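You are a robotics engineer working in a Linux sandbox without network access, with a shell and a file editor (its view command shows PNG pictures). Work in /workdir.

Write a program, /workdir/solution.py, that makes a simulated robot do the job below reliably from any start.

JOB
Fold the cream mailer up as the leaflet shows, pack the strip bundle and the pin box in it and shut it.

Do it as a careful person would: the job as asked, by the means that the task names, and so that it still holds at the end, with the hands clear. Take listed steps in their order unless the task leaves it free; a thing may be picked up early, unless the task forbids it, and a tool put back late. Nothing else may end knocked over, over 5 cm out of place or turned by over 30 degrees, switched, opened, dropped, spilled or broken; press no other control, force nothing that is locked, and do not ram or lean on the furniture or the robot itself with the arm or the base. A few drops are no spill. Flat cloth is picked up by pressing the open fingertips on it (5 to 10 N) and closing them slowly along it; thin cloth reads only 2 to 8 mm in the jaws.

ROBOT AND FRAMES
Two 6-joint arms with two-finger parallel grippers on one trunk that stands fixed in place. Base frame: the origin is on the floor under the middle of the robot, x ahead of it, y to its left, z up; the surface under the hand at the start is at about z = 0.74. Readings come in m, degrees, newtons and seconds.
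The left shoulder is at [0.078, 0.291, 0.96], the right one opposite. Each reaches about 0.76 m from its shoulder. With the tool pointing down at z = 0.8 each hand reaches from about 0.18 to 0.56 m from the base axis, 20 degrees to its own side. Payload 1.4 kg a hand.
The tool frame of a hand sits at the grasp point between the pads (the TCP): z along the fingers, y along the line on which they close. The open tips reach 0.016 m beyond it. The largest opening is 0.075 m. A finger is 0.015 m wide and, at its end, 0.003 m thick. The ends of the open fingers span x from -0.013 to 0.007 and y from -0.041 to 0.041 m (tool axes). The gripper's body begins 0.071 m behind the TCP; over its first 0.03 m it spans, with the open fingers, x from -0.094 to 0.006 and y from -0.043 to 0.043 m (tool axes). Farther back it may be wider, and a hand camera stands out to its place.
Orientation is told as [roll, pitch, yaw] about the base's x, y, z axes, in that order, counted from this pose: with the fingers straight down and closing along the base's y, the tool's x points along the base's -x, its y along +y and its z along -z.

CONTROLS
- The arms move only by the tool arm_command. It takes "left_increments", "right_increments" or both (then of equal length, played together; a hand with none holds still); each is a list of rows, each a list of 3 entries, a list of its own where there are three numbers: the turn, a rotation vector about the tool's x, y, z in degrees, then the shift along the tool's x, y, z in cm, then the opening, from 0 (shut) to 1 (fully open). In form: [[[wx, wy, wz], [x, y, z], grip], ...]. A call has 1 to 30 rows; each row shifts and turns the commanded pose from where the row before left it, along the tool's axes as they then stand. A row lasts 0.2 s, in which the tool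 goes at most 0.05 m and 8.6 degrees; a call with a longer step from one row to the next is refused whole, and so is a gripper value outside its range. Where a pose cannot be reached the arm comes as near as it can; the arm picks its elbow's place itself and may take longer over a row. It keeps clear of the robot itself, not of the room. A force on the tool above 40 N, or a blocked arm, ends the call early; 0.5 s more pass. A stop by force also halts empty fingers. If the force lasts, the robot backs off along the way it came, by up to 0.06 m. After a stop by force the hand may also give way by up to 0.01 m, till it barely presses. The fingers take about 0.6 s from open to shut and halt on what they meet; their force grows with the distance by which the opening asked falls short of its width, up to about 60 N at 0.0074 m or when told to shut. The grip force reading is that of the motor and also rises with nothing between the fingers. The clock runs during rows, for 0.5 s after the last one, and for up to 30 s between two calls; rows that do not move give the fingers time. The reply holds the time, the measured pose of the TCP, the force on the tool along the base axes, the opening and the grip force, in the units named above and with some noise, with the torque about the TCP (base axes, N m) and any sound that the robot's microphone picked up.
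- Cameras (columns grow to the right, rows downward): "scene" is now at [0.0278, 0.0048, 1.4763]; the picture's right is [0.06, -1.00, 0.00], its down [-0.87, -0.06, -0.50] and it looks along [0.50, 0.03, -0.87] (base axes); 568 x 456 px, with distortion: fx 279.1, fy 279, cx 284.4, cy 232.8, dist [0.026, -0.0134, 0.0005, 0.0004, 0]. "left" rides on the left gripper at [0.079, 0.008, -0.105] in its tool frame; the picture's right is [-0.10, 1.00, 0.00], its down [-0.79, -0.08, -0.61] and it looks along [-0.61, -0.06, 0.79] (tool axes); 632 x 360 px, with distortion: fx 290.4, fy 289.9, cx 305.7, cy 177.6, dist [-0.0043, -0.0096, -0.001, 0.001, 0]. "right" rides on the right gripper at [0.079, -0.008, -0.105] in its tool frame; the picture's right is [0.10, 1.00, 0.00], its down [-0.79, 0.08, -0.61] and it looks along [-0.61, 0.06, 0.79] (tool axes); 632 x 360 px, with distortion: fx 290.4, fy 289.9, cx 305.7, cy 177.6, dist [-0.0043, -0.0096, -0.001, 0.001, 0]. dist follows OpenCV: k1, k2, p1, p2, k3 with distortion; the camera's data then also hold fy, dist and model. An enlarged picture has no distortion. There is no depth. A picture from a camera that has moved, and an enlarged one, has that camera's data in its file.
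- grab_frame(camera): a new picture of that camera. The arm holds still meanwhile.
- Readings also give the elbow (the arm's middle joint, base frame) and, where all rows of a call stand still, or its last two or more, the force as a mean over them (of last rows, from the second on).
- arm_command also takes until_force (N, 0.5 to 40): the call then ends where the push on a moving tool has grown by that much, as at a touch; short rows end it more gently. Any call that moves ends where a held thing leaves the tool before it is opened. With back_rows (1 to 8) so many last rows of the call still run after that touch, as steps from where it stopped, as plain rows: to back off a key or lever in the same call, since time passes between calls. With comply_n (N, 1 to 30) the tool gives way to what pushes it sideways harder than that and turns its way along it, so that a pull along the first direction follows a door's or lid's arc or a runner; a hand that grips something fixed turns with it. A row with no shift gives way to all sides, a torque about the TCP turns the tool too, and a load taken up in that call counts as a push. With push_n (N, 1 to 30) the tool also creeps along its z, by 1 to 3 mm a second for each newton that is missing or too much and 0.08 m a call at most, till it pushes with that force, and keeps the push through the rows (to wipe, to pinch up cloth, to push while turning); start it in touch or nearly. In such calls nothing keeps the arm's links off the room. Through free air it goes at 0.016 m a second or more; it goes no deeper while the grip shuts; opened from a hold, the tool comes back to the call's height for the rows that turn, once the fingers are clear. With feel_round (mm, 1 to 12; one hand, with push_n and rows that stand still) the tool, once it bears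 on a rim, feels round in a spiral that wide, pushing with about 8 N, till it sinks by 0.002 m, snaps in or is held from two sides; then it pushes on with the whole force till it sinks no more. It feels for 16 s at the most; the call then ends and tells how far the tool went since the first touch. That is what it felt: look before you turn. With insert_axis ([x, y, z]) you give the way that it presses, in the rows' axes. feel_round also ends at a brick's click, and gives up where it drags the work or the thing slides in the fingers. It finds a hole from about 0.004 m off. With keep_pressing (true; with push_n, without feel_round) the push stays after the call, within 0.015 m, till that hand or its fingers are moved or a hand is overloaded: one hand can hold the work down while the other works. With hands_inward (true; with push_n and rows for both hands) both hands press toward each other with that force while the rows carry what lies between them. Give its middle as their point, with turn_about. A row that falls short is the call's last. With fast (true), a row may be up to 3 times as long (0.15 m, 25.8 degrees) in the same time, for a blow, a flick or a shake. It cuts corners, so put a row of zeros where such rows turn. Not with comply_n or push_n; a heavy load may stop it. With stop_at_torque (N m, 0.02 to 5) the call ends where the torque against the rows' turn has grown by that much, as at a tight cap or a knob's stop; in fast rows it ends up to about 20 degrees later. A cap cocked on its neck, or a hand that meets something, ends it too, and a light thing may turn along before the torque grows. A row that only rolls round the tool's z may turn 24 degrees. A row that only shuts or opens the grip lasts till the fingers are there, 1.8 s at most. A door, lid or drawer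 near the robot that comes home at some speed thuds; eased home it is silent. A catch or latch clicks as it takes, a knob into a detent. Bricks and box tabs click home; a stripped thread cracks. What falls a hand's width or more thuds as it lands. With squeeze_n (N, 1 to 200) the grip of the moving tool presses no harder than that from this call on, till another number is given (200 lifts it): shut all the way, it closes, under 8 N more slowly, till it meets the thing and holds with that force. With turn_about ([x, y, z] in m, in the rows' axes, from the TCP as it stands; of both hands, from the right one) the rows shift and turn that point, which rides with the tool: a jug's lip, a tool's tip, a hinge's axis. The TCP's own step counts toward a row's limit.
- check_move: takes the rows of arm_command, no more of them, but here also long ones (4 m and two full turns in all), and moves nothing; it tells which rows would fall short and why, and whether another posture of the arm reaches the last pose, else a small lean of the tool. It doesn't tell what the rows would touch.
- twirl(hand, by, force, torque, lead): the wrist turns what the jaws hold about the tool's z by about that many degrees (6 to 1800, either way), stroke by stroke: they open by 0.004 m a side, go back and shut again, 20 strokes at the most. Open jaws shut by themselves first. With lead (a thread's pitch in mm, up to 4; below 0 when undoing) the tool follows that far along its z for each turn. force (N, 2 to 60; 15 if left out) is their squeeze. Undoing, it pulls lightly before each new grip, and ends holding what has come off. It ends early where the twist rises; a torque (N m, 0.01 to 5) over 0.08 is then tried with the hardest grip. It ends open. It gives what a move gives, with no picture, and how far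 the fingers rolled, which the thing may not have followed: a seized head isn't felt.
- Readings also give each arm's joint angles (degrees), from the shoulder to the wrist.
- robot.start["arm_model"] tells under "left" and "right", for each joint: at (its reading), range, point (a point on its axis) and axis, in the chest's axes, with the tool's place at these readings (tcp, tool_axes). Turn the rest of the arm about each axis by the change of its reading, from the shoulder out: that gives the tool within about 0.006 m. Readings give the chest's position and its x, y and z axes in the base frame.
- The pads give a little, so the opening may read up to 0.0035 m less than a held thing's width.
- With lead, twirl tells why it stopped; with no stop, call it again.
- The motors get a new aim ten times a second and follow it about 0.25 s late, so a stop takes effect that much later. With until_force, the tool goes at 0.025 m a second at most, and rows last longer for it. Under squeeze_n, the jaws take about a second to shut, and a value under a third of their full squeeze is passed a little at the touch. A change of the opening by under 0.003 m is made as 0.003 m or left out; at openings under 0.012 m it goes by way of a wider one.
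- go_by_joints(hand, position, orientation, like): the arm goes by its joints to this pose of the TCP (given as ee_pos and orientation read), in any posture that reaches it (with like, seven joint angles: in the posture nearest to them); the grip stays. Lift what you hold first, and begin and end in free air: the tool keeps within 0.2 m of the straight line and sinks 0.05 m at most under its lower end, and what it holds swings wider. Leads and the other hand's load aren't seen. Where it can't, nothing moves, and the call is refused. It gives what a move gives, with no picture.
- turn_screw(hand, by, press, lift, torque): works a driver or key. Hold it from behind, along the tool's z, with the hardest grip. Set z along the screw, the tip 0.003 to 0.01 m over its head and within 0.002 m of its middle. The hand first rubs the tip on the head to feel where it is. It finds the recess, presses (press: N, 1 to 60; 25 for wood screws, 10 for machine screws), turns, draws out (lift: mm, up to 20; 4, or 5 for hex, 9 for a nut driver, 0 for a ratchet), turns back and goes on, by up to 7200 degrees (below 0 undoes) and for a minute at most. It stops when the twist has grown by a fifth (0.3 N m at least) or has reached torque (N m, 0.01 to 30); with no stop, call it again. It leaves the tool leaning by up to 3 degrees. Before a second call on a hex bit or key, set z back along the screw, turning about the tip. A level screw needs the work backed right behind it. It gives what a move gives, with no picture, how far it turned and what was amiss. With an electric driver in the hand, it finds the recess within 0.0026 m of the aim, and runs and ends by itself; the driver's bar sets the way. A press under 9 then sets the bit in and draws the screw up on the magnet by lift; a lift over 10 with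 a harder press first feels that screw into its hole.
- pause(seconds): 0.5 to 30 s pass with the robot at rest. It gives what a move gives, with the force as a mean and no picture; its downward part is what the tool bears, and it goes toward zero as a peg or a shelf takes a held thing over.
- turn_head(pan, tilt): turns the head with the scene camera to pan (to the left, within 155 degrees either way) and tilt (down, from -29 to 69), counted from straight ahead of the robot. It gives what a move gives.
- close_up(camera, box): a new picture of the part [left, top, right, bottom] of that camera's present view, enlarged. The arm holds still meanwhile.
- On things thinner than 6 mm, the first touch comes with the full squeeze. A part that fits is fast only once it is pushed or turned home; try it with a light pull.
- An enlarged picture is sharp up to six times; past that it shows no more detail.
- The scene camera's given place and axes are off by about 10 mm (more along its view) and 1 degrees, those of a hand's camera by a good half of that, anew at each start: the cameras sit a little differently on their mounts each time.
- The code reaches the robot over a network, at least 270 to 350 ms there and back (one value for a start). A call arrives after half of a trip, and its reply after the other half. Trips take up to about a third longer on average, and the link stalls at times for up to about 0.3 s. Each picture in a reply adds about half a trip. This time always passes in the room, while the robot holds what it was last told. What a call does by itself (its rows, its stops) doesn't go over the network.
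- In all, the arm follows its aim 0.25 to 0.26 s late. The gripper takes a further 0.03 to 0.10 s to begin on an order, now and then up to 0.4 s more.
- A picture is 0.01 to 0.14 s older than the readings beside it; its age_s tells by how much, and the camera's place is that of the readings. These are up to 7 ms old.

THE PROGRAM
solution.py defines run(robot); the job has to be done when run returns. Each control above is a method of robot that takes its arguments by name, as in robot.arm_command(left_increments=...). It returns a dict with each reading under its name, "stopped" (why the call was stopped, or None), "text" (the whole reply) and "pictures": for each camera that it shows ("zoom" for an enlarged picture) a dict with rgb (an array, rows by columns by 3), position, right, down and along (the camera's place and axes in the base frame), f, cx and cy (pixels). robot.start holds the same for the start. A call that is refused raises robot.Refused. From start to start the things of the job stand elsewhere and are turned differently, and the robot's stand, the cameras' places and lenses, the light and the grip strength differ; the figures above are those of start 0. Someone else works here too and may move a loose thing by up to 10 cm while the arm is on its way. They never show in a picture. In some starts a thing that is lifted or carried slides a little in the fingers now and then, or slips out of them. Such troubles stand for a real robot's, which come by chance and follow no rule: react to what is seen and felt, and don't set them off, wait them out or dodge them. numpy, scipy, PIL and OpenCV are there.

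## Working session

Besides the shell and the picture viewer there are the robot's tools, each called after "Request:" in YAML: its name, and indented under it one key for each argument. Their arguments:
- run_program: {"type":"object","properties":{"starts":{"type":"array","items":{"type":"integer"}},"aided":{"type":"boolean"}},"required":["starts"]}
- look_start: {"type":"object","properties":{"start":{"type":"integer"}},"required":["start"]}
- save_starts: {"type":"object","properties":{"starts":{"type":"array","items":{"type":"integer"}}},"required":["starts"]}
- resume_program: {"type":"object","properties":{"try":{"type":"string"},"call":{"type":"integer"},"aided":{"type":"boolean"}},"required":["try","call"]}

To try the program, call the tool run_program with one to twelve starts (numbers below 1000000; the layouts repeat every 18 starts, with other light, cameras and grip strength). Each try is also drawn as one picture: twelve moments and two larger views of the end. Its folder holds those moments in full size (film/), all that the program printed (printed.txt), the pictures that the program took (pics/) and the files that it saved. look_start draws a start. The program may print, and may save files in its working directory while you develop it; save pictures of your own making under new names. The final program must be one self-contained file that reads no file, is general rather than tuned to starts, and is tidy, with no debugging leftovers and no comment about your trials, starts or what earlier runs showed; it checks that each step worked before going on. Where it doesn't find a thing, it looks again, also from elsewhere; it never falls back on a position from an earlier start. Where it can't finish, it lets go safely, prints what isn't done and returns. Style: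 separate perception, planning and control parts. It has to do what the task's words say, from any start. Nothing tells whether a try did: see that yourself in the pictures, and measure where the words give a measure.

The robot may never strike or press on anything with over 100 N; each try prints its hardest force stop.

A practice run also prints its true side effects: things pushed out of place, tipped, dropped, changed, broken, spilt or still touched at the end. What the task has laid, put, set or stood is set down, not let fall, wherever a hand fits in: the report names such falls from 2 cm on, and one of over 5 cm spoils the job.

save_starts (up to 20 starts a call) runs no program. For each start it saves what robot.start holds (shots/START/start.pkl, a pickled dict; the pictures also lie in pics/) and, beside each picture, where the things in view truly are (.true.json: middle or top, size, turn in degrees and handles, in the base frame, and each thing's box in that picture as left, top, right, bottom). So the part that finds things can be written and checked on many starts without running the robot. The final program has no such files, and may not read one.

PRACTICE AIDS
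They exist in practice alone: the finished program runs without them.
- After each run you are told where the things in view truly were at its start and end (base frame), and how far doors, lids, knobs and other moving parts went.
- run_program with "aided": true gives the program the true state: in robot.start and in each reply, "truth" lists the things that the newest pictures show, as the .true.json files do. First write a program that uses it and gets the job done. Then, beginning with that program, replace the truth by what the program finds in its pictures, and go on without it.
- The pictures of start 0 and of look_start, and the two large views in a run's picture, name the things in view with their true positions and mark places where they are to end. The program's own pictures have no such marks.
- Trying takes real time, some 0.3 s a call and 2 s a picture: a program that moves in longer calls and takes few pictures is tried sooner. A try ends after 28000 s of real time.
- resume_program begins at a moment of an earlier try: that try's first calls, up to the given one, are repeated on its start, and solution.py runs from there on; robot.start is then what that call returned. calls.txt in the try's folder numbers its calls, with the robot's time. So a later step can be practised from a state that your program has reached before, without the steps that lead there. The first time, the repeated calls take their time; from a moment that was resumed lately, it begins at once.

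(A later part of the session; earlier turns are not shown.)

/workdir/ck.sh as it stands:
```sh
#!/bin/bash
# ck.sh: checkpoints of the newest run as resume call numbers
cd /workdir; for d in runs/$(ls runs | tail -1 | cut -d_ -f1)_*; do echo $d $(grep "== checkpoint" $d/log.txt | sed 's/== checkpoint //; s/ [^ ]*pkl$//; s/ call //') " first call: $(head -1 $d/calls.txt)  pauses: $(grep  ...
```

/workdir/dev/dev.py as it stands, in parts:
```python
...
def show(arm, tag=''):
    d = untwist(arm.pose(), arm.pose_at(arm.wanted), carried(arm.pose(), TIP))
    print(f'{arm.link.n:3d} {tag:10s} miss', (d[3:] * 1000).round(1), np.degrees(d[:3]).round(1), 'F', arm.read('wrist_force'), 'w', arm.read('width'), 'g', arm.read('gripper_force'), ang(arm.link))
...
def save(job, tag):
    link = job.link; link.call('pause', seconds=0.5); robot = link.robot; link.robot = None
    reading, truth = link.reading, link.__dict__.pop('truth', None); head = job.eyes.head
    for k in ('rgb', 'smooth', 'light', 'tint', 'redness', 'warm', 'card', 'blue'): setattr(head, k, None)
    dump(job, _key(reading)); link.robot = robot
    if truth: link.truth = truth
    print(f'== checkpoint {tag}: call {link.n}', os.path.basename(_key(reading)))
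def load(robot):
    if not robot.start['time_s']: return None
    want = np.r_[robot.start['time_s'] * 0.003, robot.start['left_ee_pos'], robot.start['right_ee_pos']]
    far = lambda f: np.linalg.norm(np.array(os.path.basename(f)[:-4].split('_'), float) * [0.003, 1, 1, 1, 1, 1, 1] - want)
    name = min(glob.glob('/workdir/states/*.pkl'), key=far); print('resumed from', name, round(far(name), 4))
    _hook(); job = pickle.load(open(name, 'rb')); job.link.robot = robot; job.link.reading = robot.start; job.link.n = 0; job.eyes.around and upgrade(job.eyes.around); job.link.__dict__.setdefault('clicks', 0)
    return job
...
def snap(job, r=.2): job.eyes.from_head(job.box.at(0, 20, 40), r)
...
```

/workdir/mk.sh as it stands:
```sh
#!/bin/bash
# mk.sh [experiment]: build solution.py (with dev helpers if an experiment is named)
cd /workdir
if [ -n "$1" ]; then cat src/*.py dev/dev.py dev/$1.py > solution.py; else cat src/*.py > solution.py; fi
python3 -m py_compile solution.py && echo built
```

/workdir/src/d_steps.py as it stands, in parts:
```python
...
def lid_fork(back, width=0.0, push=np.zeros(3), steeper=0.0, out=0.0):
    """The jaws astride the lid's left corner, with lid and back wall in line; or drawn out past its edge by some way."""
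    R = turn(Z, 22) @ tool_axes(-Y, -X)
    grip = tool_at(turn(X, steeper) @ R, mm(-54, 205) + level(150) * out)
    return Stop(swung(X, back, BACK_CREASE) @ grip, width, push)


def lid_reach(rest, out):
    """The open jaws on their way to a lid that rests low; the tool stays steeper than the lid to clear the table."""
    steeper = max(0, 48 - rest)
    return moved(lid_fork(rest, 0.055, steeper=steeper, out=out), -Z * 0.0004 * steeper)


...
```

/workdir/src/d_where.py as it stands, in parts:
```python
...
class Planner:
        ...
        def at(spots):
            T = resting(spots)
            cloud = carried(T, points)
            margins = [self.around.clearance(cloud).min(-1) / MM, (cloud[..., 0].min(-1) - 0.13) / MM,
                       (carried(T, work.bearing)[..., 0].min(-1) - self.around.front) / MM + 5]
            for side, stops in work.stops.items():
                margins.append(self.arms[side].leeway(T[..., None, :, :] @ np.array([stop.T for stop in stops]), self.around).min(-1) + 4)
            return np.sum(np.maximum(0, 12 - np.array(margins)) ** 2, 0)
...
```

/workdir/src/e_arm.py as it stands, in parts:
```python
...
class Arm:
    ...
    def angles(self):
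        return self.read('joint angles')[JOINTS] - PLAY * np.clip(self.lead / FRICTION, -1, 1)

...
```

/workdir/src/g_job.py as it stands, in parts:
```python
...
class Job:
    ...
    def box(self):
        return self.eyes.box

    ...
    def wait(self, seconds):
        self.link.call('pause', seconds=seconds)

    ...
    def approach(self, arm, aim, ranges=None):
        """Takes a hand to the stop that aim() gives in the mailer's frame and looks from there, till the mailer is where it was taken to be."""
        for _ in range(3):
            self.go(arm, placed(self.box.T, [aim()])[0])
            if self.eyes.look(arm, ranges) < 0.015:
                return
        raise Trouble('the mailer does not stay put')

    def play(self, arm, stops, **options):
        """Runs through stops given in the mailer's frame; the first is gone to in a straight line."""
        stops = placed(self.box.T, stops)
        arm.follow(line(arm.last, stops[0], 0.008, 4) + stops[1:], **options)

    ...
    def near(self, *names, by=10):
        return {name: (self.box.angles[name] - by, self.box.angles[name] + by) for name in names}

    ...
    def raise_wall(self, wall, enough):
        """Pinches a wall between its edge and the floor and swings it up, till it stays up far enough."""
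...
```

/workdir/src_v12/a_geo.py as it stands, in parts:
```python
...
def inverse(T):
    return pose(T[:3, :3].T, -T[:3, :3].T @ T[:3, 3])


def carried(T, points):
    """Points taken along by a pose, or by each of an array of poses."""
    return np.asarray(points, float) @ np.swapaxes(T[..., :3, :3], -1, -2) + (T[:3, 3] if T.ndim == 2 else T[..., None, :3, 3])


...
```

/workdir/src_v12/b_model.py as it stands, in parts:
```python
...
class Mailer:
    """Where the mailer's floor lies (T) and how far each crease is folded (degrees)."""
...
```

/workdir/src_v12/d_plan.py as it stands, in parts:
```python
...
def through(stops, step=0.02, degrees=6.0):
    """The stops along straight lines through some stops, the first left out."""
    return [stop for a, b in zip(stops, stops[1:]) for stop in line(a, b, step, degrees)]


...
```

```bash
cd /workdir; for s in 19 36 22 26 30 33 41 28; do echo -n "$s: "; awk '/^--- 5/{p=1} /^--- 8|roll_sid/{p=0} p' runs/082_start$s/log.txt | grep -E " (fold_bac|take_fro|stand_ba|shovel) " | sed -E 's/^ *([0-9]+) . (....).*back=([0-9]+)( lid=-?[0-9]+)?.*/\2:\3\4/; /miss/d' | tr '\n' ' '; echo; done; awk '/^--- 5/{p=1} /^--- 6/{p=0} p' runs/082_start41/log.txt | tail -9 | cut -c1-220; ./ck.sh 082_start41
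```

```text
19: fold:28 fold:41 lid=3 fold:142 lid=17 fold:86 lid=4 fold:85 lid=4 take:82 lid=4 stan:85 shov:85 lid=4 shov:85 
36: fold:22 fold:38 lid=5 fold:142 lid=16 fold:86 lid=4 fold:85 lid=3 take:82 lid=3 stan:85 shov:84 lid=3 shov:84 
22: fold:27 fold:41 lid=4 fold:142 lid=17 fold:86 lid=4 fold:85 lid=4 take:82 lid=4 stan:85 shov:85 lid=4 shov:85 
26: fold:27 fold:40 lid=3 fold:142 lid=17 fold:86 lid=5 fold:85 lid=4 take:83 lid=4 stan:86 shov:85 shov:85 
30: fold:27 fold:40 lid=4 fold:142 lid=17 fold:86 lid=5 fold:84 lid=4 take:82 lid=4 stan:85 shov:84 shov:84 
33: fold:28 fold:42 lid=3 fold:142 lid=17 fold:85 lid=4 fold:85 lid=3 take:83 lid=3 stan:85 shov:83 lid=3 shov:83 
41: fold:28 fold:40 lid=4 fold:142 lid=17 fold:87 lid=4 fold:85 lid=4 take:83 lid=4 stan:85 shov:84 lid=4 shov:84 
28: fold:24 fold:40 lid=5 fold:142 lid=17 fold:86 lid=4 fold:85 lid=4 take:83 lid=4 stan:85 shov:85 lid=4 shov:85 
 84 l fold_bac miss [ 0.9  1.9 -1.6] [ 0.  -0.1  0.1] F [-3.8 -3.3  1.4] w 0.0551 g 0.0 back=28 | [0.453, 0.239, 0.741] -4.0 t0
 85 l fold_bac miss [-2.9 -1.3 -1.7] [-1.   0.6  0.3] F [ 1.9  3.  -2. ] w 0.0023 g 52.1 front=56 back=40 lid=4 tuck=1 | [0.451, 0.237, 0.744] -4.0 t3
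     place [0.44, 0.202, -12.245] 0 strain 0
 87 l fold_bac miss [-0.7  1.4  5.9] [ 0.6  0.8 -0.4] F [-3.4  4.1  9.7] w 0.0023 g 51.6 front=55 back=142 lid=17 ear_b-=-11 | [0.454, 0.237, 0.741] -5.0 t0
 89 l fold_bac miss [-0.5  1.  -2.3] [ 0.1 -0.2  0.4] F [-4.6 -1.8 -1.3] w 0.0023 g 51.6 front=55 back=87 lid=4 ear_b+=-7 ear_b-=-7 | [0.452, 0.241, 0.742] -4.0 t0
     place [0.44, 0.2, -15.0] 0 strain 0
 90 l fold_bac miss [-0.2  1.4 -0.1] [ 0.2 -0.1  0. ] F [ 3.2 -1.3  1.2] w 0.0551 g 0.0 front=55 back=85 lid=4 ear_b+=-7 ear_b-=-7 | [0.451, 0.241, 0.741] -4.0 t0
 92  look l 336/348 304/354 moved 4 err [-0.2  1.4 -0.9] back=84(85) | 
== checkpoint 5: call 93 214.2_0.3345_0.3101_0.9383_0.2068_-0.4996_1.0041.pkl
runs/082_start19 0:6 1:36 2:76 3:95 4:123 5:155 6:180 7:248 8:268  first call: 1 3.1 s arm_command  pauses: 130 138 150 155 168 176 180 248 256 264 268 321 
runs/082_start22 0:6 1:22 2:69 3:88 4:108 5:144 6:169 7:195 8:217 9:238 10:256 11:271 12:286 13:297 14:312  first call: 1 2.7 s arm_command  pauses: 284 286 293 297 308 312 321 334 347 360 373 386 
runs/082_start26 0:6 1:22 2:46 3:65 4:85 5:121 6:146 7:178 8:200 9:221 10:240 11:257 12:273 13:284 14:299 15:324  first call: 1 2.5 s arm_command  pauses: 221 240 257 271 273 280 284 295 299 308 320 324 
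runs/082_start28 0:6 1:22 2:38 3:57 4:97 5:133 6:159 7:182 8:204 9:225 10:245 11:260 12:275 13:286 14:301 15:314  first call: 1 3.2 s arm_command  pauses: 204 225 245 260 273 275 282 286 297 301 310 314 
runs/082_start30 0:6 1:23 2:39 3:58 4:86 5:120 6:145 7:167 8:189 9:211  first call: 1 2.7 s arm_command  pauses: 93 101 113 120 133 141 145 167 177 185 189 211 
runs/082_start33 0:6 1:22 2:70 3:89 4:109 5:145 6:170 7:201 8:223 9:244 10:262 11:312 12:327 13:338 14:353 15:366  first call: 1 3.1 s arm_command  pauses: 223 244 262 312 325 327 334 338 349 353 362 366 
runs/082_start36 0:6 1:22 2:82 3:100 4:128 5:164 6:189 7:212 8:234 9:258 10:276 11:291 12:306 13:317 14:332 15:345  first call: 1 3.1 s arm_command  pauses: 234 258 276 291 304 306 313 317 328 332 341 345 
runs/082_start41 0:6 1:23 2:24 3:41 4:61 5:93 6:118  first call: 1 3.3 s arm_command  pauses: 24 41 48 56 61 68 76 88 93 106 114 118 
```

```bash
cd /workdir; cat > dev/x4.py <<'EOF'
def run(robot):
    job = load(robot); self = job; arm = job.left; rest = lambda: self.box.angles['back']
    self.raise_wall('back', 22)
    self.approach(arm, lambda: lid_reach(rest(), 0.068), self.near('back'))
    self.play(arm, through([lid_reach(rest(), 0.068), lid_reach(rest(), 0)], 0.012))
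    self.play(arm, through([lid_reach(rest(), 0), lid_fork(48)], 0.008) + [lid_fork(48)] * 3)
    save(job, 'lid'); start = 48
    for top, force in ((156, 10), (156, 13), (160, 13), (160, 17)):
        def bend(back):
            stop = lid_fork(back, push=-Z * np.interp(back, (80, 120, 135, top - 1), (2.5, 4, 4.5, force)))
            near_crease = Mailer(np.eye(4), {'back': back}).at(-54, np.interp(back, (125, 150), (205, 135)), 0, 'back')
            return stop._replace(at=carried(inverse(stop.T), near_crease))
        self.play(arm, [bend(back) for back in np.r_[np.arange(start, 140, 3.5), np.linspace(140, top, 10)]])
        self.wait(7); snap(job); show(arm, f'{top} {force}')
        self.play(arm, [lid_fork(back, push=-2 * Z) for back in np.linspace(150, 90, 16)] + [lid_fork(90, w) for w in (0.01, 0.03, 0.055, 0.055)])
        snap(job); show(arm, 'open'); self.wait(25); snap(job); show(arm, 'later')
        self.play(arm, [lid_fork(88)] * 4); start = 88
EOF
./mk.sh x4
```

```text
built
```

Request:
resume_program:
  try: "082_start41"
  call: 61
  aided: true

```text
start 41: the program ran to its end; ended at 385 s after 58 calls; force stops 0; side effects: kit box lid is still touched; kit box flap is still touched; picture: runs/083_start41/film.png
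truly, at the start (base frame, m): cream mailer middle [0.453, 0.244, 0.741], turned -5.0 degrees; strip bundle middle [0.363, -0.114, 0.756], turned 153.0 degrees; cream mailer inside top [0.454, 0.248, 0.743], turned -5.0 degrees; pin box middle [0.403, -0.033, 0.756], turned 146.0 degrees; cream mailer left front ear middle [0.332, 0.168, 0.741], turned to -0.0 degrees (shut 90.0, open 0.0); cream mailer left wall top middle [0.298, 0.256, 0.741], turned to 0.0 degrees (shut 90.0, open 0.0); cream mailer left inner wall middle [0.266, 0.259, 0.741], turned to 0.0 degrees (shut 90.0, open 0.0); cream mailer left outer wall middle [0.331, 0.254, 0.741], turned to -0.0 degrees (shut 90.0, open 0.0); cream mailer front wall middle [0.446, 0.158, 0.741], turned to 0.0 degrees (shut 90.0, open 0.0); cream mailer left back ear middle [0.346, 0.337, 0.741], turned to 0.0 degrees (shut 90.0, open 0.0); cream mailer back wall middle [0.46, 0.33, 0.741], turned to -0.0 degrees (shut 90.0, open 0.0); cream mailer left lid wing middle [0.364, 0.423, 0.741], turned to 0.0 degrees (shut 90.0, open 0.0); black order tray middle [0.385, -0.075, 0.745], turned 150.0 degrees; cream mailer right front ear middle [0.561, 0.15, 0.741], turned to -0.0 degrees (shut 90.0, open 0.0); cream mailer lid middle [0.467, 0.414, 0.741], turned to -0.0 degrees (shut 90.0, open 0.0); cream mailer right outer wall middle [0.576, 0.234, 0.741], turned to -0.0 degrees (shut 90.0, open 0.0)
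truly, at the end (base frame, m): cream mailer middle [0.455, 0.245, 0.742], turned -4.0 degrees; strip bundle middle [0.363, -0.114, 0.756], turned 153.0 degrees; cream mailer inside top [0.455, 0.249, 0.743], turned -4.0 degrees; pin box middle [0.403, -0.033, 0.756], turned 146.0 degrees; cream mailer left lid wing middle [0.355, 0.31, 0.856], turned to 0.0 degrees (shut 90.0, open 0.0); cream mailer tuck flap middle [0.459, 0.304, 0.936], turned to -0.8 degrees (shut 90.0, open 0.0); cream mailer lid middle [0.459, 0.302, 0.856], turned to -0.5 degrees (shut 90.0, open 0.0); cream mailer left back ear middle [0.352, 0.326, 0.77], turned to -42.0 degrees (shut 90.0, open 0.0); cream mailer back wall middle [0.459, 0.302, 0.771], turned to 89.8 degrees (shut 90.0, open 0.0); cream mailer right lid wing middle [0.562, 0.295, 0.856], turned to 0.0 degrees (shut 90.0, open 0.0); cream mailer left outer wall middle [0.332, 0.254, 0.742], turned to 0.5 degrees (shut 90.0, open 0.0); cream mailer left wall top middle [0.299, 0.256, 0.742], turned to 0.3 degrees (shut 90.0, open 0.0); cream mailer left front ear middle [0.335, 0.177, 0.761], turned to 0.0 degrees (shut 90.0, open 0.0); cream mailer front wall middle [0.45, 0.168, 0.762], turned to 44.8 degrees (shut 90.0, open 0.0); cream mailer left inner wall middle [0.267, 0.258, 0.742], turned to -0.1 degrees (shut 90.0, open 0.0); cream mailer right outer wall middle [0.578, 0.237, 0.742], turned to 0.1 degrees (shut 90.0, open 0.0)
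truly, parts that move: cream mailer left front ear turns from 90 (shut) to 0 (open) degrees: -0 at the start, -0 to -0 on the way, 0 at the end; cream mailer left wall top turns from 90 (shut) to 0 (open) degrees: 0 at the start, 0 to 0.5 on the way, 0.3 at the end; cream mailer left inner wall turns from 90 (shut) to 0 (open) degrees: 0 at the start, -0.1 to 0 on the way, -0.1 at the end; cream mailer left outer wall turns from 90 (shut) to 0 (open) degrees: -0 at the start, -0 to 1.3 on the way, 0.5 at the end; cream mailer front wall turns from 90 (shut) to 0 (open) degrees: 0 at the start, 0 to 101.3 on the way, 44.8 at the end; cream mailer left back ear turns from 90 (shut) to 0 (open) degrees: 0 at the start, -75.2 to 12.4 on the way, -42 at the end; cream mailer back wall turns from 90 (shut) to 0 (open) degrees: -0 at the start, -0.1 to 161.4 on the way, 89.8 at the end; cream mailer left lid wing turns from 90 (shut) to 0 (open) degrees: 0 at the start, 0 to 0 on the way, 0 at the end
```

```bash
cd /workdir; tail -14 runs/083*/log.txt | cut -c1-200
```

```text
 22  look l 347/358 218/320 moved 3 err [-0.3 -2.5  1.2] back=27(28) | 
== checkpoint lid: call 25 187.1_0.4030_0.4018_0.8567_0.2068_-0.4998_1.0041.pkl
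 29 156 10     miss [-1.7 -0.9  1.2] [-0.2  0.5 -0. ] F [-2.1  0.8 11.1] w 0.0023 g 52.2 front=55 back=148 lid=11 ear_b-=-27 | [0.454, 0.232, 0.741] -4.0 t0
 31 open       miss [-1.2  0.1 -1.4] [ 0.1  0.2 -0.2] F [ 0.6 -1.  -1.5] w 0.0548 g 0.1 front=55 back=87 lid=2 ear_b+=-12 ear_b-=-12 | [0.452, 0.238, 0.741] -4.0 t0
 33 later      miss [0.7 0.7 0.7] [ 0.1 -0.2 -0.1] F [ 0.4 -0.3 -0.9] w 0.0548 g 0.1 front=55 back=87 lid=2 ear_b+=-12 ear_b-=-12 | [0.452, 0.238, 0.741] -4.0 t0
 37 156 13     miss [-1.8 -0.4 -3.6] [-0.6  0.5  0. ] F [-0.3  0.5 12.3] w 0.0026 g 51.7 front=55 back=152 lid=7 tuck=-3 ear_b-=-43 | [0.453, 0.241, 0.741] -4.0 t0
 39 open       miss [-0.  -0.2  2.3] [ 0.  -0.6 -0.3] F [-1.6  0.4 -0.8] w 0.0554 g 0.0 front=55 back=91 lid=1 tuck=-1 ear_b+=-21 ear_b-=-21 | [0.453, 0.244, 0.741] -4.0 t0
 41 later      miss [1.1 0.4 3.3] [ 0.  -0.8 -0.2] F [ 0.  -0.4  0.1] w 0.0554 g 0.1 front=55 back=91 lid=1 tuck=-1 ear_b+=-21 ear_b-=-21 | [0.453, 0.244, 0.741] -4.0 t0
 45 160 13     miss [-2.4 -2.5 -1.8] [-0.2  0.1 -0.4] F [-1.   2.9 13.8] w 0.0023 g 52.4 front=52 back=156 lid=6 tuck=-3 ear_b-=-59 | [0.454, 0.24, 0.742] -5.0 t0
 47 open       miss [1.  2.8 3.2] [ 0.2 -1.  -0.1] F [-0.9 -1.6 -1. ] w 0.0554 g 0.1 front=52 back=92 lid=1 tuck=-1 ear_b-=-31 | [0.454, 0.247, 0.741] -4.0 t0
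 49 later      miss [2.2 3.7 4.3] [ 0.1 -1.2  0. ] F [-0.9 -0.8 -0.3] w 0.0554 g 0.0 front=52 back=92 lid=1 tuck=-1 ear_b-=-31 | [0.454, 0.247, 0.741] -4.0 t0
 53 160 17     miss [ -1.1  -4.5 -13.3] [-2.3  0.1  0.5] F [ 0.5  3.2 14.5] w 0.0038 g 51.4 front=38 back=161 lid=5 tuck=-7 ear_b-=-75 | [0.456, 0.244, 0.742] -4.0 t0
 55 open       miss [0.8 2.4 3.9] [ 0.1 -0.9 -0.1] F [ 0.3 -0.3 -0.1] w 0.0551 g 0.2 front=45 back=94 tuck=-1 ear_b-=-42 | [0.455, 0.25, 0.741] -4.0 t0
 57 later      miss [1.4 2.5 4.5] [-0.  -1.  -0.2] F [-0.4 -1.1 -0.4] w 0.0551 g 0.1 front=45 back=94 tuck=-1 ear_b-=-42 | [0.455, 0.25, 0.741] -4.0 t0
```

```bash
cd /workdir && ls && wc src/* && cat mk.sh && cat src/g_job.py
```

```text
__pycache__
brief.sh
ck.sh
dev
last.sh
lib.py
mk.sh
pic.py
pics
runs
seg.sh
shots
solution.py
src
src_v10
src_v11
src_v12
src_v7
src_v8
src_v9
start0
states
states_old
sub.py
tmp
tools.py
   157    605   4396 src/a_geo.py
   143    934   6644 src/b_model.py
   367   2816  20216 src/c_vision.py
   110    720   5338 src/d_plan.py
   208   1740  10972 src/d_steps.py
   176   1245   9778 src/d_where.py
   239   1511  13082 src/e_arm.py
    91    628   5509 src/f_eyes.py
   538   2960  28112 src/g_job.py
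  2029  13159 104047 total
#!/bin/bash
# mk.sh [experiment]: build solution.py (with dev helpers if an experiment is named)
cd /workdir
if [ -n "$1" ]; then cat src/*.py dev/dev.py dev/$1.py > solution.py; else cat src/*.py > solution.py; fi
python3 -m py_compile solution.py && echo built
# What the opening reads (m) with a thing in the jaws.
GRIP_WIDTHS = {'front wall': (0.001, 0.005), 'lid': (0.001, 0.005), 'tuck flap': (0.001, 0.005), 'side wall': (0.007, 0.011),
               **{name: ((width - 5) * MM, (width + 3) * MM) for name, (_, width, _) in ITEMS.items()}}

# A step of the job: what it is for, the creases that it may leave at any angle, and how it is done.
Step = namedtuple('Step', 'text creases action')


class Job:
    def __init__(self, robot):
        self.link = Link(robot)
        self.hands = {-1: Arm(self.link, 'left'), 1: Arm(self.link, 'right')}
        self.left, self.right = self.hands.values()
        self.eyes, self.planner = Eyes(self.link), None
        self.grips, self.picked = {}, None
        self.pans = [12, 0, 25]

    @property
    def box(self):
        return self.eyes.box

    # ------------------------------------------------------------ moving

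    def wait(self, seconds):
        self.link.call('pause', seconds=seconds)

    def other(self, arm):
        return self.right if arm is self.left else self.left

    def room(self, arm):
        return Room(self.box, self.eyes.around, self.other(arm))

    def go(self, arm, stop):
        """Takes a hand to a stop (base frame) by a free way."""
        q, spare = arm.solve(stop.T)
        if spare < -LEEWAY:
            raise Trouble(f'the {arm.side} arm does not reach')
        arm.swing(self.room(arm).route(arm, q, max(stop.width, arm.width)) if self.planner else [q], stop.width)
        if arm.adrift or arm.miss() > 0.008:
            arm.regain()

    def park(self, arm):
        out = level(55 * np.sign(arm.base[1]))
        stop = Stop(arm.stand @ pose(upright(-out), arm.base + 0.25 * out + Z), arm.width)
        if apart(stop.T, arm.last.T) > 0.02:
            self.go(arm, stop)

    def approach(self, arm, aim, ranges=None):
        """Takes a hand to the stop that aim() gives in the mailer's frame and looks from there, till the mailer is where it was taken to be."""
        for _ in range(3):
            self.go(arm, placed(self.box.T, [aim()])[0])
            if self.eyes.look(arm, ranges) < 0.015:
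                return
        raise Trouble('the mailer does not stay put')

    def play(self, arm, stops, **options):
        """Runs through stops given in the mailer's frame; the first is gone to in a straight line."""
        stops = placed(self.box.T, stops)
        arm.follow(line(arm.last, stops[0], 0.008, 4) + stops[1:], **options)

    def together(self, ways):
        """Takes both hands through their stops ({arm: stops}, equally many, in the base frame) in step."""
        rows = {arm: [] for arm in ways}
        for legs in zip(*[zip([arm.last] + stops, stops) for arm, stops in ways.items()]):
            count = max(len(line(a, b, 0.012, 4)) for a, b in legs)
            for arm, (a, b) in zip(ways, legs):
                rows[arm] += line(a, b, least=count)
        self.link.drive({arm: arm.orders(stops) for arm, stops in rows.items()})

    def near(self, *names, by=10):
        return {name: (self.box.angles[name] - by, self.box.angles[name] + by) for name in names}

    # ------------------------------------------------------------ gripping the mailer

    def holds(self, arm, what):
        """Whether a hand was shut on a thing and its opening bears that out."""
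        return self.grips.get(arm) == what and GRIP_WIDTHS[what][0] < arm.read('width') < GRIP_WIDTHS[what][1]

    def gripped(self, arm, what):
        """Notes what a hand has been shut on, and makes sure that it holds it."""
        self.grips[arm] = what
        if not self.holds(arm, what):
            raise Trouble(f'the {arm.side} hand does not hold the {what}')

    def take(self, arm, what, fork, way, ranges=None):
        """Puts the jaws astride a panel, along the stop that fork(shut) gives, and shuts them."""
        if self.grips.get(arm) != what:
            self.let_go(arm)
            self.approach(arm, lambda: backed(fork(False), way), ranges)
            self.play(arm, through([backed(fork(False), way), fork(False), fork(True)], 0.01) + [fork(True)] * 4)
        self.gripped(arm, what)

    def take_front(self):
        """The left hand grips the raised front wall and stands it upright."""
        if self.grips.get(self.left) != 'front wall':
            steepness = self.planner.front_steepness(self.box)
            self.take(self.left, 'front wall', lambda shut: front_reach(self.box.angles['front'], steepness, shut), 0.06, {'front': (25, 95)})
            self.play(self.left, [front_fork(angle, push=-4 * Z) for angle in np.linspace(max(self.box.angles['front'], steepness), 90, 8)])
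            self.box.angles['front'] = 90

    def take_side(self, side):
        self.take(self.hands[side], 'side wall', lambda shut: mirrored([side_pinch(0 if shut else 0.035, height=30)], side)[0], 0.06)

    def take_tuck(self, side):
        fork = lambda shut: tuck_fork(side, self.box.angles['lid'], self.box.angles['tuck'], 0 if shut else 0.04)
        self.take(self.hands[side], 'tuck flap', fork, 0.045, self.near('lid', 'tuck'))

    def press(self, arm, force):
        """The hand that holds the mailer presses it on the table."""
        arm.follow(line(arm.last, arm.last._replace(push=-force * Z), least=3))

    def let_go(self, arm):
        """Opens a hand that holds the mailer and draws it back along its fingers."""
        if arm in self.grips:
            way = 0.045 if self.grips.pop(arm) == 'tuck flap' else 0.065
            opened = [Stop(arm.last.T, width) for width in (arm.width, 0.012, 0.022, 0.03, 0.03)]
            arm.follow(opened + line(opened[-1], backed(opened[-1], way)))

    def carry(self, side, work):
        """The hand that holds the mailer slides it to the best place for a work, once the other hand is off it."""
        arm, goal = self.hands[side], self.planner.better_place(work, self.box.T, 4)
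        self.let_go(self.hands[-side])
        if goal is not None:
            self.park(self.hands[-side])
            held = inverse(self.box.T) @ arm.last.T
            way = self.planner.way(self.box, goal, {side: [Stop(held, 0)]})
            arm.follow([Stop(T @ held, arm.width) for T in way])
            self.box.T = goal
            self.gripped(arm, self.grips[arm])
            self.eyes.look()

    # ------------------------------------------------------------ getting ready

    def survey(self):
        for arm in self.hands.values():
            self.park(arm)
        self.pans.append(self.pans.pop(0))
        self.eyes.survey(self.pans[-1])
        self.planner = Planner(self.hands, self.eyes.around)

    def calibrate(self, arm):
        """Learns an arm's errors from its camera's pictures of the flat blank."""
        sightings = []
        self.park(self.other(arm))
        for T in lookouts(arm, self.box.at(0, 45), self.room(arm), 6, 0.065):
            self.go(arm, Stop(T, OPEN))
            if not sightings:
                self.eyes.measure_mount(arm)
            camera = self.eyes.sight(arm, rough=len(sightings) < 2)
            if camera is not None:
                sightings.append((arm.angles(), camera))
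                arm.calibrate(sightings)
        self.park(arm)
        if len(sightings) < 4 or self.eyes.look() > 0.005:
            raise Trouble(f'the {arm.side} camera does not make out the mailer')

    def lay_blank(self):
        """Slides the flat blank, with two fingertips on it, to where its front and back walls are within reach."""
        arm = self.left
        for _ in range(16):
            goal = self.planner.better_place(wall_work(), self.box.T, 10)
            if goal is None:
                return
            way = self.planner.way(self.box, goal, {}, 0.003)[:32]
            grip = self.planner.slide_grip(self.box, way)
            self.go(arm, placed(self.box.T, [moved(grip, 0.04 * Z)])[0])
            if self.eyes.look(arm) < 0.015:
                way = way @ inverse(way[0]) @ self.box.T
                self.play(arm, through([moved(grip, 0.04 * Z), grip], 0.01))
                stops = slide_stops(way, grip, 12)
                arm.follow(stops + line(moved(stops[-1], 0), moved(stops[-1], 0.04 * Z), 0.015))
                self.box.T = way[len(way) * 3 // 4]
                self.eyes.look(arm)
        raise Trouble('the blank does not slide')

    # ------------------------------------------------------------ front and back walls

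    def raise_wall(self, wall, enough):
        """Pinches a wall between its edge and the floor and swings it up, till it stays up far enough."""
        arm, span = self.left, WALL_PINCHES[wall][2] + 0.005
        wide = span + (0.008 if wall == 'front' else 0.0055)
        lean = lambda: -3 if wall == 'front' else max(-3, self.box.angles[wall] - 10)
        pinch = lambda tilt, force, opening, asked=None: wall_pinch(wall, tilt, opening, force, asked or opening)
        self.lay_blank()
        for _ in range(7):
            self.approach(arm, lambda: moved(pinch(lean(), 0, wide), Z * 0.055), {wall: (0, 70)})
            rest, start = self.box.angles[wall], lean()
            if rest > enough:
                return
            top, width = min(58, 88 - rest + start), span * math.cos(math.radians(rest - start))
            self.play(arm, [moved(pinch(start, 0, wide), Z * h) for h in (0.045, 0.035, 0.025, 0.017, 0.01, 0.005)]
                      + [pinch(start, force, wide) for force in (0, 7, 14, 20, 20)])
            self.play(arm, [pinch(start, 20, w, width - 0.012) for w in np.linspace(wide - 0.002, width, 5)], squeeze_n=14)
            self.play(arm, [pinch(tilt, 20, width, width - 0.012) for tilt in np.linspace(start, top, 20)])
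            self.wait(3)
            self.box.angles[wall] = springs_back_to(top + rest - start)
            back = [pinch(top + s * (lean() - top), 15, width + s * (wide - width)) for s in np.linspace(0, 1, 9)]
            self.play(arm, back + through([moved(back[-1], Z * 0.002), backed(back[-1], 0.05)]), squeeze_n=200)
        raise Trouble(f'the {wall} wall does not come up')

    def fold_back(self):
        """Grips the raised lid and folds the back wall far past square by it, so that it stays square."""
        arm, rest = self.left, lambda: self.box.angles['back']
        if rest() > 78:
            return
        if rest() < 22:
            self.raise_wall('back', 22)
        self.approach(arm, lambda: lid_reach(rest(), 0.068), self.near('back'))
        start = max(rest(), 48)
        self.play(arm, through([lid_reach(rest(), 0.068), lid_reach(rest(), 0)], 0.012))
        self.play(arm, through([lid_reach(rest(), 0), lid_fork(start)], 0.008) + [lid_fork(start)] * 3)
        self.gripped(arm, 'lid')
        self.box.angles['back'] = start
        self.carry(-1, bend_work())
        self.play(arm, [lid_bend(back) for back in np.r_[np.arange(start, 140, 3.5), np.linspace(140, 156, 10)]])
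        self.wait(7)
        self.play(arm, [lid_fork(back, push=-2 * Z) for back in np.linspace(150, 90, 16)])
        self.box.angles.update({'back': 88, 'ear_b+': -10, 'ear_b-': -10})
        self.carry(-1, front_work())
        self.play(arm, [lid_fork(90, w) for w in (0, 0.01, 0.03, 0.055, 0.055)] + through([lid_fork(90, 0.055), lid_fork(90, 0.055, out=0.07)], 0.012))
        self.grips.pop(arm)
        self.eyes.look(arm, {'back': (40, 100)})
        if rest() < 78:
            raise Trouble('the back wall does not stay up')

    # ------------------------------------------------------------ ears and side walls

    def steady(self, side, work):
        """The other hand holds the mailer down where some work on one side of it can be done."""
        if side > 0:
            self.take_front()
        else:
            self.take_side(1)
        self.carry(-side, work)
        self.press(self.hands[-side], 10)

    def fold_flap(self, side, flap, enough):
        """Pushes an ear or a wing well past square, till it stays in far enough."""
        arm, name, top = self.hands[side], sided(flap, side), 158
        sweep = lambda start, end: flap_sweep(self.box.angles, flap, side, start, end)
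        ranges = lambda: {name: (-30, 115), **self.near(PANELS[name][0], by=12)}
        self.approach(arm, lambda: sweep(self.box.angles[name], top)[0][0], ranges())
        for top in (158, 164, 170):
            if self.box.angles[name] > enough:
                return
            way, stops = sweep(self.box.angles[name], top)
            self.play(arm, through(way, 0.012) + stops)
            self.wait(5)
            self.box.angles[name] = rest = springs_back_to(top - 6)
            self.play(arm, sweep(top, rest - 10)[1] + through(sweep(rest - 10, top)[0][::-1], 0.012))
            self.eyes.look(arm, ranges())
        if self.box.angles[name] < enough:
            raise Trouble(f'the flap {name} does not stay in')

    def fold_ears(self, side):
        self.steady(side, ear_work(side))
        for ear in ('ear_b', 'ear_f'):
            if self.box.angles[sided(ear, side)] < 82:
                self.fold_flap(side, ear, 82)

    def stand_back(self):
        """Pushes the back wall upright again."""
        arm, rest = self.right, self.box.angles['back']
        way = [backed(wing_push(rest, 0.012), 0.04), wing_push(rest, 0.012)]
        self.go(arm, placed(self.box.T, way)[0])
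        self.play(arm, through(way) + [wing_push(back) for back in np.linspace(rest, 95, 10)] + [wing_push(95)] * 3
                  + through([wing_push(95), wing_push(80), backed(wing_push(80), 0.05)], 0.01))
        self.box.angles['back'] = 86

    def shovel(self, side):
        """The holding hand tips the mailer, and the other gets under the side flap and lifts it."""
        arm, holder = self.hands[side], self.hands[-side]
        self.approach(arm, lambda: course(SHOVEL, side)[0])
        held = placed(inverse(self.box.T), [holder.last])[0]
        tipping = lambda *angles: [tipped(held, side, angle) for angle in angles]
        self.play(holder, tipping(0, 0, 2, 4, 6, 8))
        self.play(arm, through(course(SHOVEL, side), 0.01))
        self.together({arm: placed(self.box.T, course(SIDE_UP[:2], side)), holder: placed(self.box.T, tipping(6, 0))})
        self.box.T = self.planner.place(roll_work(side))[0]
        self.together({arm: placed(self.box.T, course(SIDE_UP[2:3], side)), holder: placed(self.box.T, tipping(0))})
        self.press(holder, 8)
        self.gripped(holder, self.grips[holder])
        self.box.angles[sided('outer', side)] = 40
        self.eyes.look(arm, {sided('outer', side): (20, 60), sided('top', side): (0, 25), sided('inner', side): (0, 25)})

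    def roll_side(self, side):
        """Raises a side flap, rolls it over the ears and seats its tabs; the hand ends holding the double wall."""
        arm, fold = self.hands[side], lambda name: self.box.angles[sided(name, side)]
        if self.box.locked(side):
            return
        if fold('inner') > 85 and fold('outer') > 80:
            self.take_side(side)
            return self.seat_side(side, stands=True)
        again = fold('top') + fold('inner') > 80
        if again:
            self.steady(side, roll_work(side))
        else:
            self.fold_ears(side)
        if side > 0:
            self.stand_back()
        if again:
            self.approach(arm, lambda: course(SIDE_AGAIN, side)[0])
        else:
            self.shovel(side)
        self.play(arm, through(course(SIDE_AGAIN if again else SIDE_UP[2:] + SIDE_OVER, side), 0.008, 4))
        if arm.miss() > 0.015:
            raise Trouble('the side wall does not roll over')
        self.seat_side(side)

    def make_way(self, side):
        """The holding hand gets out of the way of the one that pinches a side wall. Till one side is locked, it still has to keep the front wall upright."""
        holder = self.hands[-side]
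        if self.grips.get(holder) == 'front wall':
            opened, fork = front_fork(90, 0.016), front_fork(90, aside=True)
            self.play(holder, [opened] * 2 + line(opened, fork._replace(width=opened.width), 0.005, 3) + [fork] * 3 + [fork._replace(push=-8 * Z)] * 2)
            self.gripped(holder, 'front wall')
        else:
            self.let_go(holder)
            self.park(holder)

    def seat_side(self, side, stands=False):
        """Pinches a rolled wall together and rocks the pinch, which drags the inner wall down, till both tabs click home.

        Without the clicks, only a wall that has been seen to stand by itself counts as done."""
        arm, clicks = self.hands[side], self.link.clicks + 2
        play = lambda stops, **options: self.play(arm, mirrored(stops, side), **options)
        pinch = lambda width, force, rock=0: side_pinch(width, -force * Z, rock=rock)
        self.box.angles.update({sided(name, side): angle for name, angle in PINCHED.items()})
        for stroke, squeeze in enumerate((14, 20, 9, 14)):
            play([pinch(width, 3) for width in (0.015, 0.008, 0, 0, 0)] + [pinch(0, force) for force in (6, 9, 12, 12)], squeeze_n=200)
            self.gripped(arm, 'side wall')
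            self.box.T = self.box.T @ pose(np.eye(3), X * (carried(inverse(self.box.T) @ arm.pose(), TIP)[0] - 0.09 * side))
            if not stroke:
                self.make_way(side)
            for start, rock in ((0, 9), (9, 12), (12, 15)):
                play([pinch(0, 12, angle) for angle in np.r_[start, start, np.arange(start, rock, 1.5), rock, rock, rock]], squeeze_n=squeeze)
                if self.link.clicks >= clicks:
                    break
            if stands or self.link.clicks >= clicks:
                self.box.angles.update(finished(side))
            play([pinch(0, 3, rock)] + [pinch(0.018, 0, rock)] * 2 + [pinch(0.018, 0, angle) for angle in np.linspace(rock, 0, 5)], squeeze_n=200)
            if self.box.locked(side):
                play([pinch(0, 0)] * 4)
                self.eyes.look()
                return
        raise Trouble('the tabs do not click')

    # ------------------------------------------------------------ packing

    def locate(self, name):
        """Where an item lies: by the head's camera or, failing that, by the right hand's from over its last place."""
        found = self.eyes.find(name)
        if found is None:
            for T in lookouts(self.right, self.eyes.items[name][:3, 3], self.room(self.right), 2):
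                if found is None:
                    self.go(self.right, Stop(T, OPEN))
                    found = self.eyes.find(name, self.right)
            self.park(self.right)
        if found is None:
            raise Trouble(f'the {name} is not to be seen')
        return found

    def make_room(self, name):
        """Sees to it that the mailer stands where the right hand reaches into it with the items still to pack."""
        work = pack_work({other: self.planner.pick(self.eyes.items[other])[1] for other in list(ITEMS)[list(ITEMS).index(name):]})
        if self.left in self.grips or self.planner.better_place(work, self.box.T, 20) is not None:
            self.take_side(-1)
            self.carry(-1, work)
            self.let_go(self.left)
        self.park(self.left)

    def pick_up(self, name):
        """Takes an item and lifts it a little. Gives the tool's tilt along it."""
        arm, (length, width, _) = self.right, np.array(ITEMS[name]) * MM
        for _ in range(4):
            item, tilt = self.planner.pick(self.eyes.items[name])
            self.go(arm, Stop(shifted(item @ item_grip(tilt), 0.06 * Z), OPEN))
            found = self.eyes.find(name, arm)
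            if found is None:
                raise Trouble(f'the {name} is no longer to be seen')
            seen = min((found @ pose(turn(Z, end), 0) for end in (0, 180)), key=lambda T: apart(T, item))
            if apart(seen, item) < 0.018:
                break
        else:
            raise Trouble(f'the {name} does not stay put')
        self.picked = grip = Stop(seen @ item_grip(tilt), width + 0.022)
        arm.follow(through([arm.last, moved(grip, 0.04 * Z), grip], 0.01) + [grip._replace(width=width + 0.008)] * 2)
        arm.follow([grip._replace(width=0.0)] * 6, squeeze_n=18)
        self.gripped(arm, name)
        arm.load = np.c_[carried(inverse(item_grip(tilt)), lattice(np.linspace(-0.4, 0.4, 4) * length, (-0.012, 0.012), (0,)).reshape(-1, 3)), np.full(8, 0.012)]
        arm.follow(line(arm.last, moved(arm.last, 0.035 * Z), 0.01))
        self.gripped(arm, name)
        return tilt

    def release(self, arm):
        """Opens the jaws a little on an item that has been set down, and lifts the hand off it."""
        width = ITEMS[self.grips.pop(arm)][1] * MM
        opened = [Stop(arm.last.T, width + more) for more in (0.002, 0.005, 0.005, 0.005)]
        arm.load = arm.load[:0]
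        arm.follow(opened + line(opened[-1], moved(opened[-1], 0.08 * Z), 0.01), squeeze_n=200)

    def pack(self, name):
        """Takes an item from the tray and sets it down in its place in the mailer."""
        arm = self.right
        self.let_go(arm)
        self.park(arm)
        if lies_packed(self.box, name, self.locate(name)):
            return
        self.make_room(name)
        tilt = self.pick_up(name)
        over = packed(name, tilt, OVER_WALL)
        beside = moved(over, mm(170, -20, 5))
        self.go(arm, placed(self.box.T, [beside])[0])
        self.eyes.look()
        self.gripped(arm, name)
        self.play(arm, through([beside, over], 0.015) + through([over, packed(name, tilt)], 0.008) + [packed(name, tilt, push=-2 * Z)] * 2)
        self.eyes.items[name] = self.box.T @ pose(np.eye(3), mm(0, PACKING[name][0], 10))
        self.gripped(arm, name)
        self.release(arm)
        self.park(arm)
        self.eyes.look()
        if not lies_packed(self.box, name, self.locate(name)):
            raise Trouble(f'the {name} does not lie in the mailer')

    # ------------------------------------------------------------ the lid

    def fold_tuck(self):
        """The right hand folds the tuck flap past square and lets it come back, still holding it."""
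        self.take_side(-1)
        self.carry(-1, lid_work())
        self.press(self.left, 8)
        self.take_tuck(1)
        bent = lambda tuck: tuck_fork(1, np.interp(tuck, (50, 105), (0, -13)), tuck, push=0.018 * tuck * Y)
        self.play(self.right, [bent(tuck) for tuck in np.linspace(self.box.angles['tuck'], 105, 24)])
        self.wait(4)
        self.play(self.right, [tuck_fork(1, lid, tuck) for lid, tuck in np.linspace((-10, 100), (0, 48), 12)])
        self.box.angles.update(lid=0, tuck=48)
        self.gripped(self.right, 'tuck flap')

    def fold_wing(self, side):
        self.let_go(self.hands[side])
        self.take_tuck(-side)
        self.press(self.hands[-side], 6)
        self.fold_flap(side, 'wing', 86)

    def shut_lid(self):
        """Lowers the lid, turns the tuck flap in behind the front wall and presses the lid home."""
        arm, fold = self.left, lambda name: self.box.angles[name]
        self.let_go(arm)
        self.park(self.right)
        if fold('lid') < 70:
            self.approach(arm, lambda: lid_down(fold('lid'), fold('tuck'))[0], self.near('lid', 'tuck'))
            self.play(arm, through(lid_down(fold('lid'), fold('tuck')), 0.005, 3))
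            pressing = [lid_press(*row) for row in LID_HOME]
        else:
            pressing = [backed(lid_press(70, 0, 62, 0), 0.02), lid_press(*LID_HOME[-1])]
            self.approach(arm, lambda: pressing[0])
        self.play(arm, pressing[:1] * 2 + through(pressing, 0.005, 3) + pressing[-1:] * 3)
        self.wait(8)
        self.play(arm, through([lid_press(90, 0, 62, 0), backed(lid_press(90, 0, 62, 0), 0.07)]))
        self.box.angles.update(SHUT)
        self.park(arm)
        self.eyes.look(None, spans('lid', 'tuck'))
        if fold('lid') < 86 or fold('tuck') < 75:
            raise Trouble('the lid does not stay shut')

    # ------------------------------------------------------------ the whole job

    def withdraw(self, arm):
        """Takes a hand off whatever it holds or touches; an item is put back where it was taken."""
        what = self.grips.get(arm)
        if what in ITEMS and arm.read('width') > GRIP_WIDTHS[what][0]:
            down = self.picked._replace(width=0.0)
            arm.follow(line(arm.last, moved(arm.last, Z * max(0, TABLE + 0.09 - arm.last.T[2, 3])), 0.01))
            self.go(arm, moved(down, 0.035 * Z))
            arm.follow(line(arm.last, down, 0.008))
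            return self.release(arm)
        arm.load = arm.load[:0]
        self.grips.pop(arm, None)
        width = float(arm.read('width'))
        if width > 0.001:
            springy = width > 0.006 and not (self.box and self.box.locked(1 if arm is self.right else -1))
            width = OPEN if springy else min(OPEN, width + 0.025)
        here = Stop(arm.last.T, width)
        near = self.box and self.room(arm).gaps(arm, arm.wanted, width)[0] < 0.015
        stops = [here] * 3 + (through([here, backed(here, 0.06), moved(backed(here, 0.06), 0.04 * Z)], 0.01) if near else [])
        arm.follow(list(itertools.takewhile(lambda stop: arm.solve(stop.T)[1] > -LEEWAY, stops)) or [here], squeeze_n=200)

    def clear(self, keep_hold):
        """Takes the hands away. The one that has held the mailer longest goes last, or keeps its hold if that is sound."""
        last = next(iter(self.grips), self.left)
        first = self.other(last)
        actions = [(self.withdraw, first), (self.park, first), (self.withdraw, last), (self.park, last), (self.park, first)]
        if keep_hold and any(self.holds(last, what) for what in ('front wall', 'side wall', 'tuck flap')):
            del actions[2:]
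        for action, arm in actions:
            try:
                action(arm)
            except Trouble as trouble:
                print(f'while clearing the {arm.side} hand: {trouble}')

    def attempt(self, step):
        """Does a step; where it fails, clears the hands, looks afresh and tries again. Tells whether it was done."""
        for tried in range(6):
            try:
                if tried and self.planner:
                    self.eyes.look(None, spans(*step.creases))
                step.action()
                return True
            except Trouble as trouble:
                print(f'{step.text}: {trouble}')
                self.clear(keep_hold=tried % 2 == 0)
        return False

    def steps(self):
        step = lambda text, creases, method, *arguments: Step(text, creases, functools.partial(method, *arguments))
        ears = lambda side: ['front', 'back', sided('ear_b', side), sided('ear_f', side)]
        return [step('find the mailer and the things to pack', [], self.survey),
                step('calibrate the left arm', [], self.calibrate, self.left),
                step('slide the blank within reach', [], self.lay_blank),
                step('calibrate the right arm', [], self.calibrate, self.right),
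                step('raise the front wall', ['front'], self.raise_wall, 'front', 42),
                step('raise the back wall', ['back', 'lid'], self.fold_back),
                step('fold the right ears in', ears(1), self.fold_ears, 1),
                step('roll the right wall', ['outer+'] + ears(1), self.roll_side, 1),
                step('fold the left ears in', ears(-1), self.fold_ears, -1),
                step('roll the left wall', ['outer-'] + ears(-1), self.roll_side, -1),
                *[step(f'pack the {name}', [], self.pack, name) for name in ITEMS],
                step('fold the tuck flap', ['lid', 'tuck'], self.fold_tuck),
                step('fold the left wing', ['lid', 'tuck', 'wing-'], self.fold_wing, -1),
                step('fold the right wing', ['lid', 'tuck', 'wing+'], self.fold_wing, 1),
                step('shut the lid', ['lid', 'tuck'], self.shut_lid)]


def run(robot):
    job = Job(robot)
    undone = list(itertools.dropwhile(job.attempt, job.steps()))
    print('Not done: ' + '; '.join(step.text for step in undone) if undone else 'The mailer is folded, packed and shut.')
```

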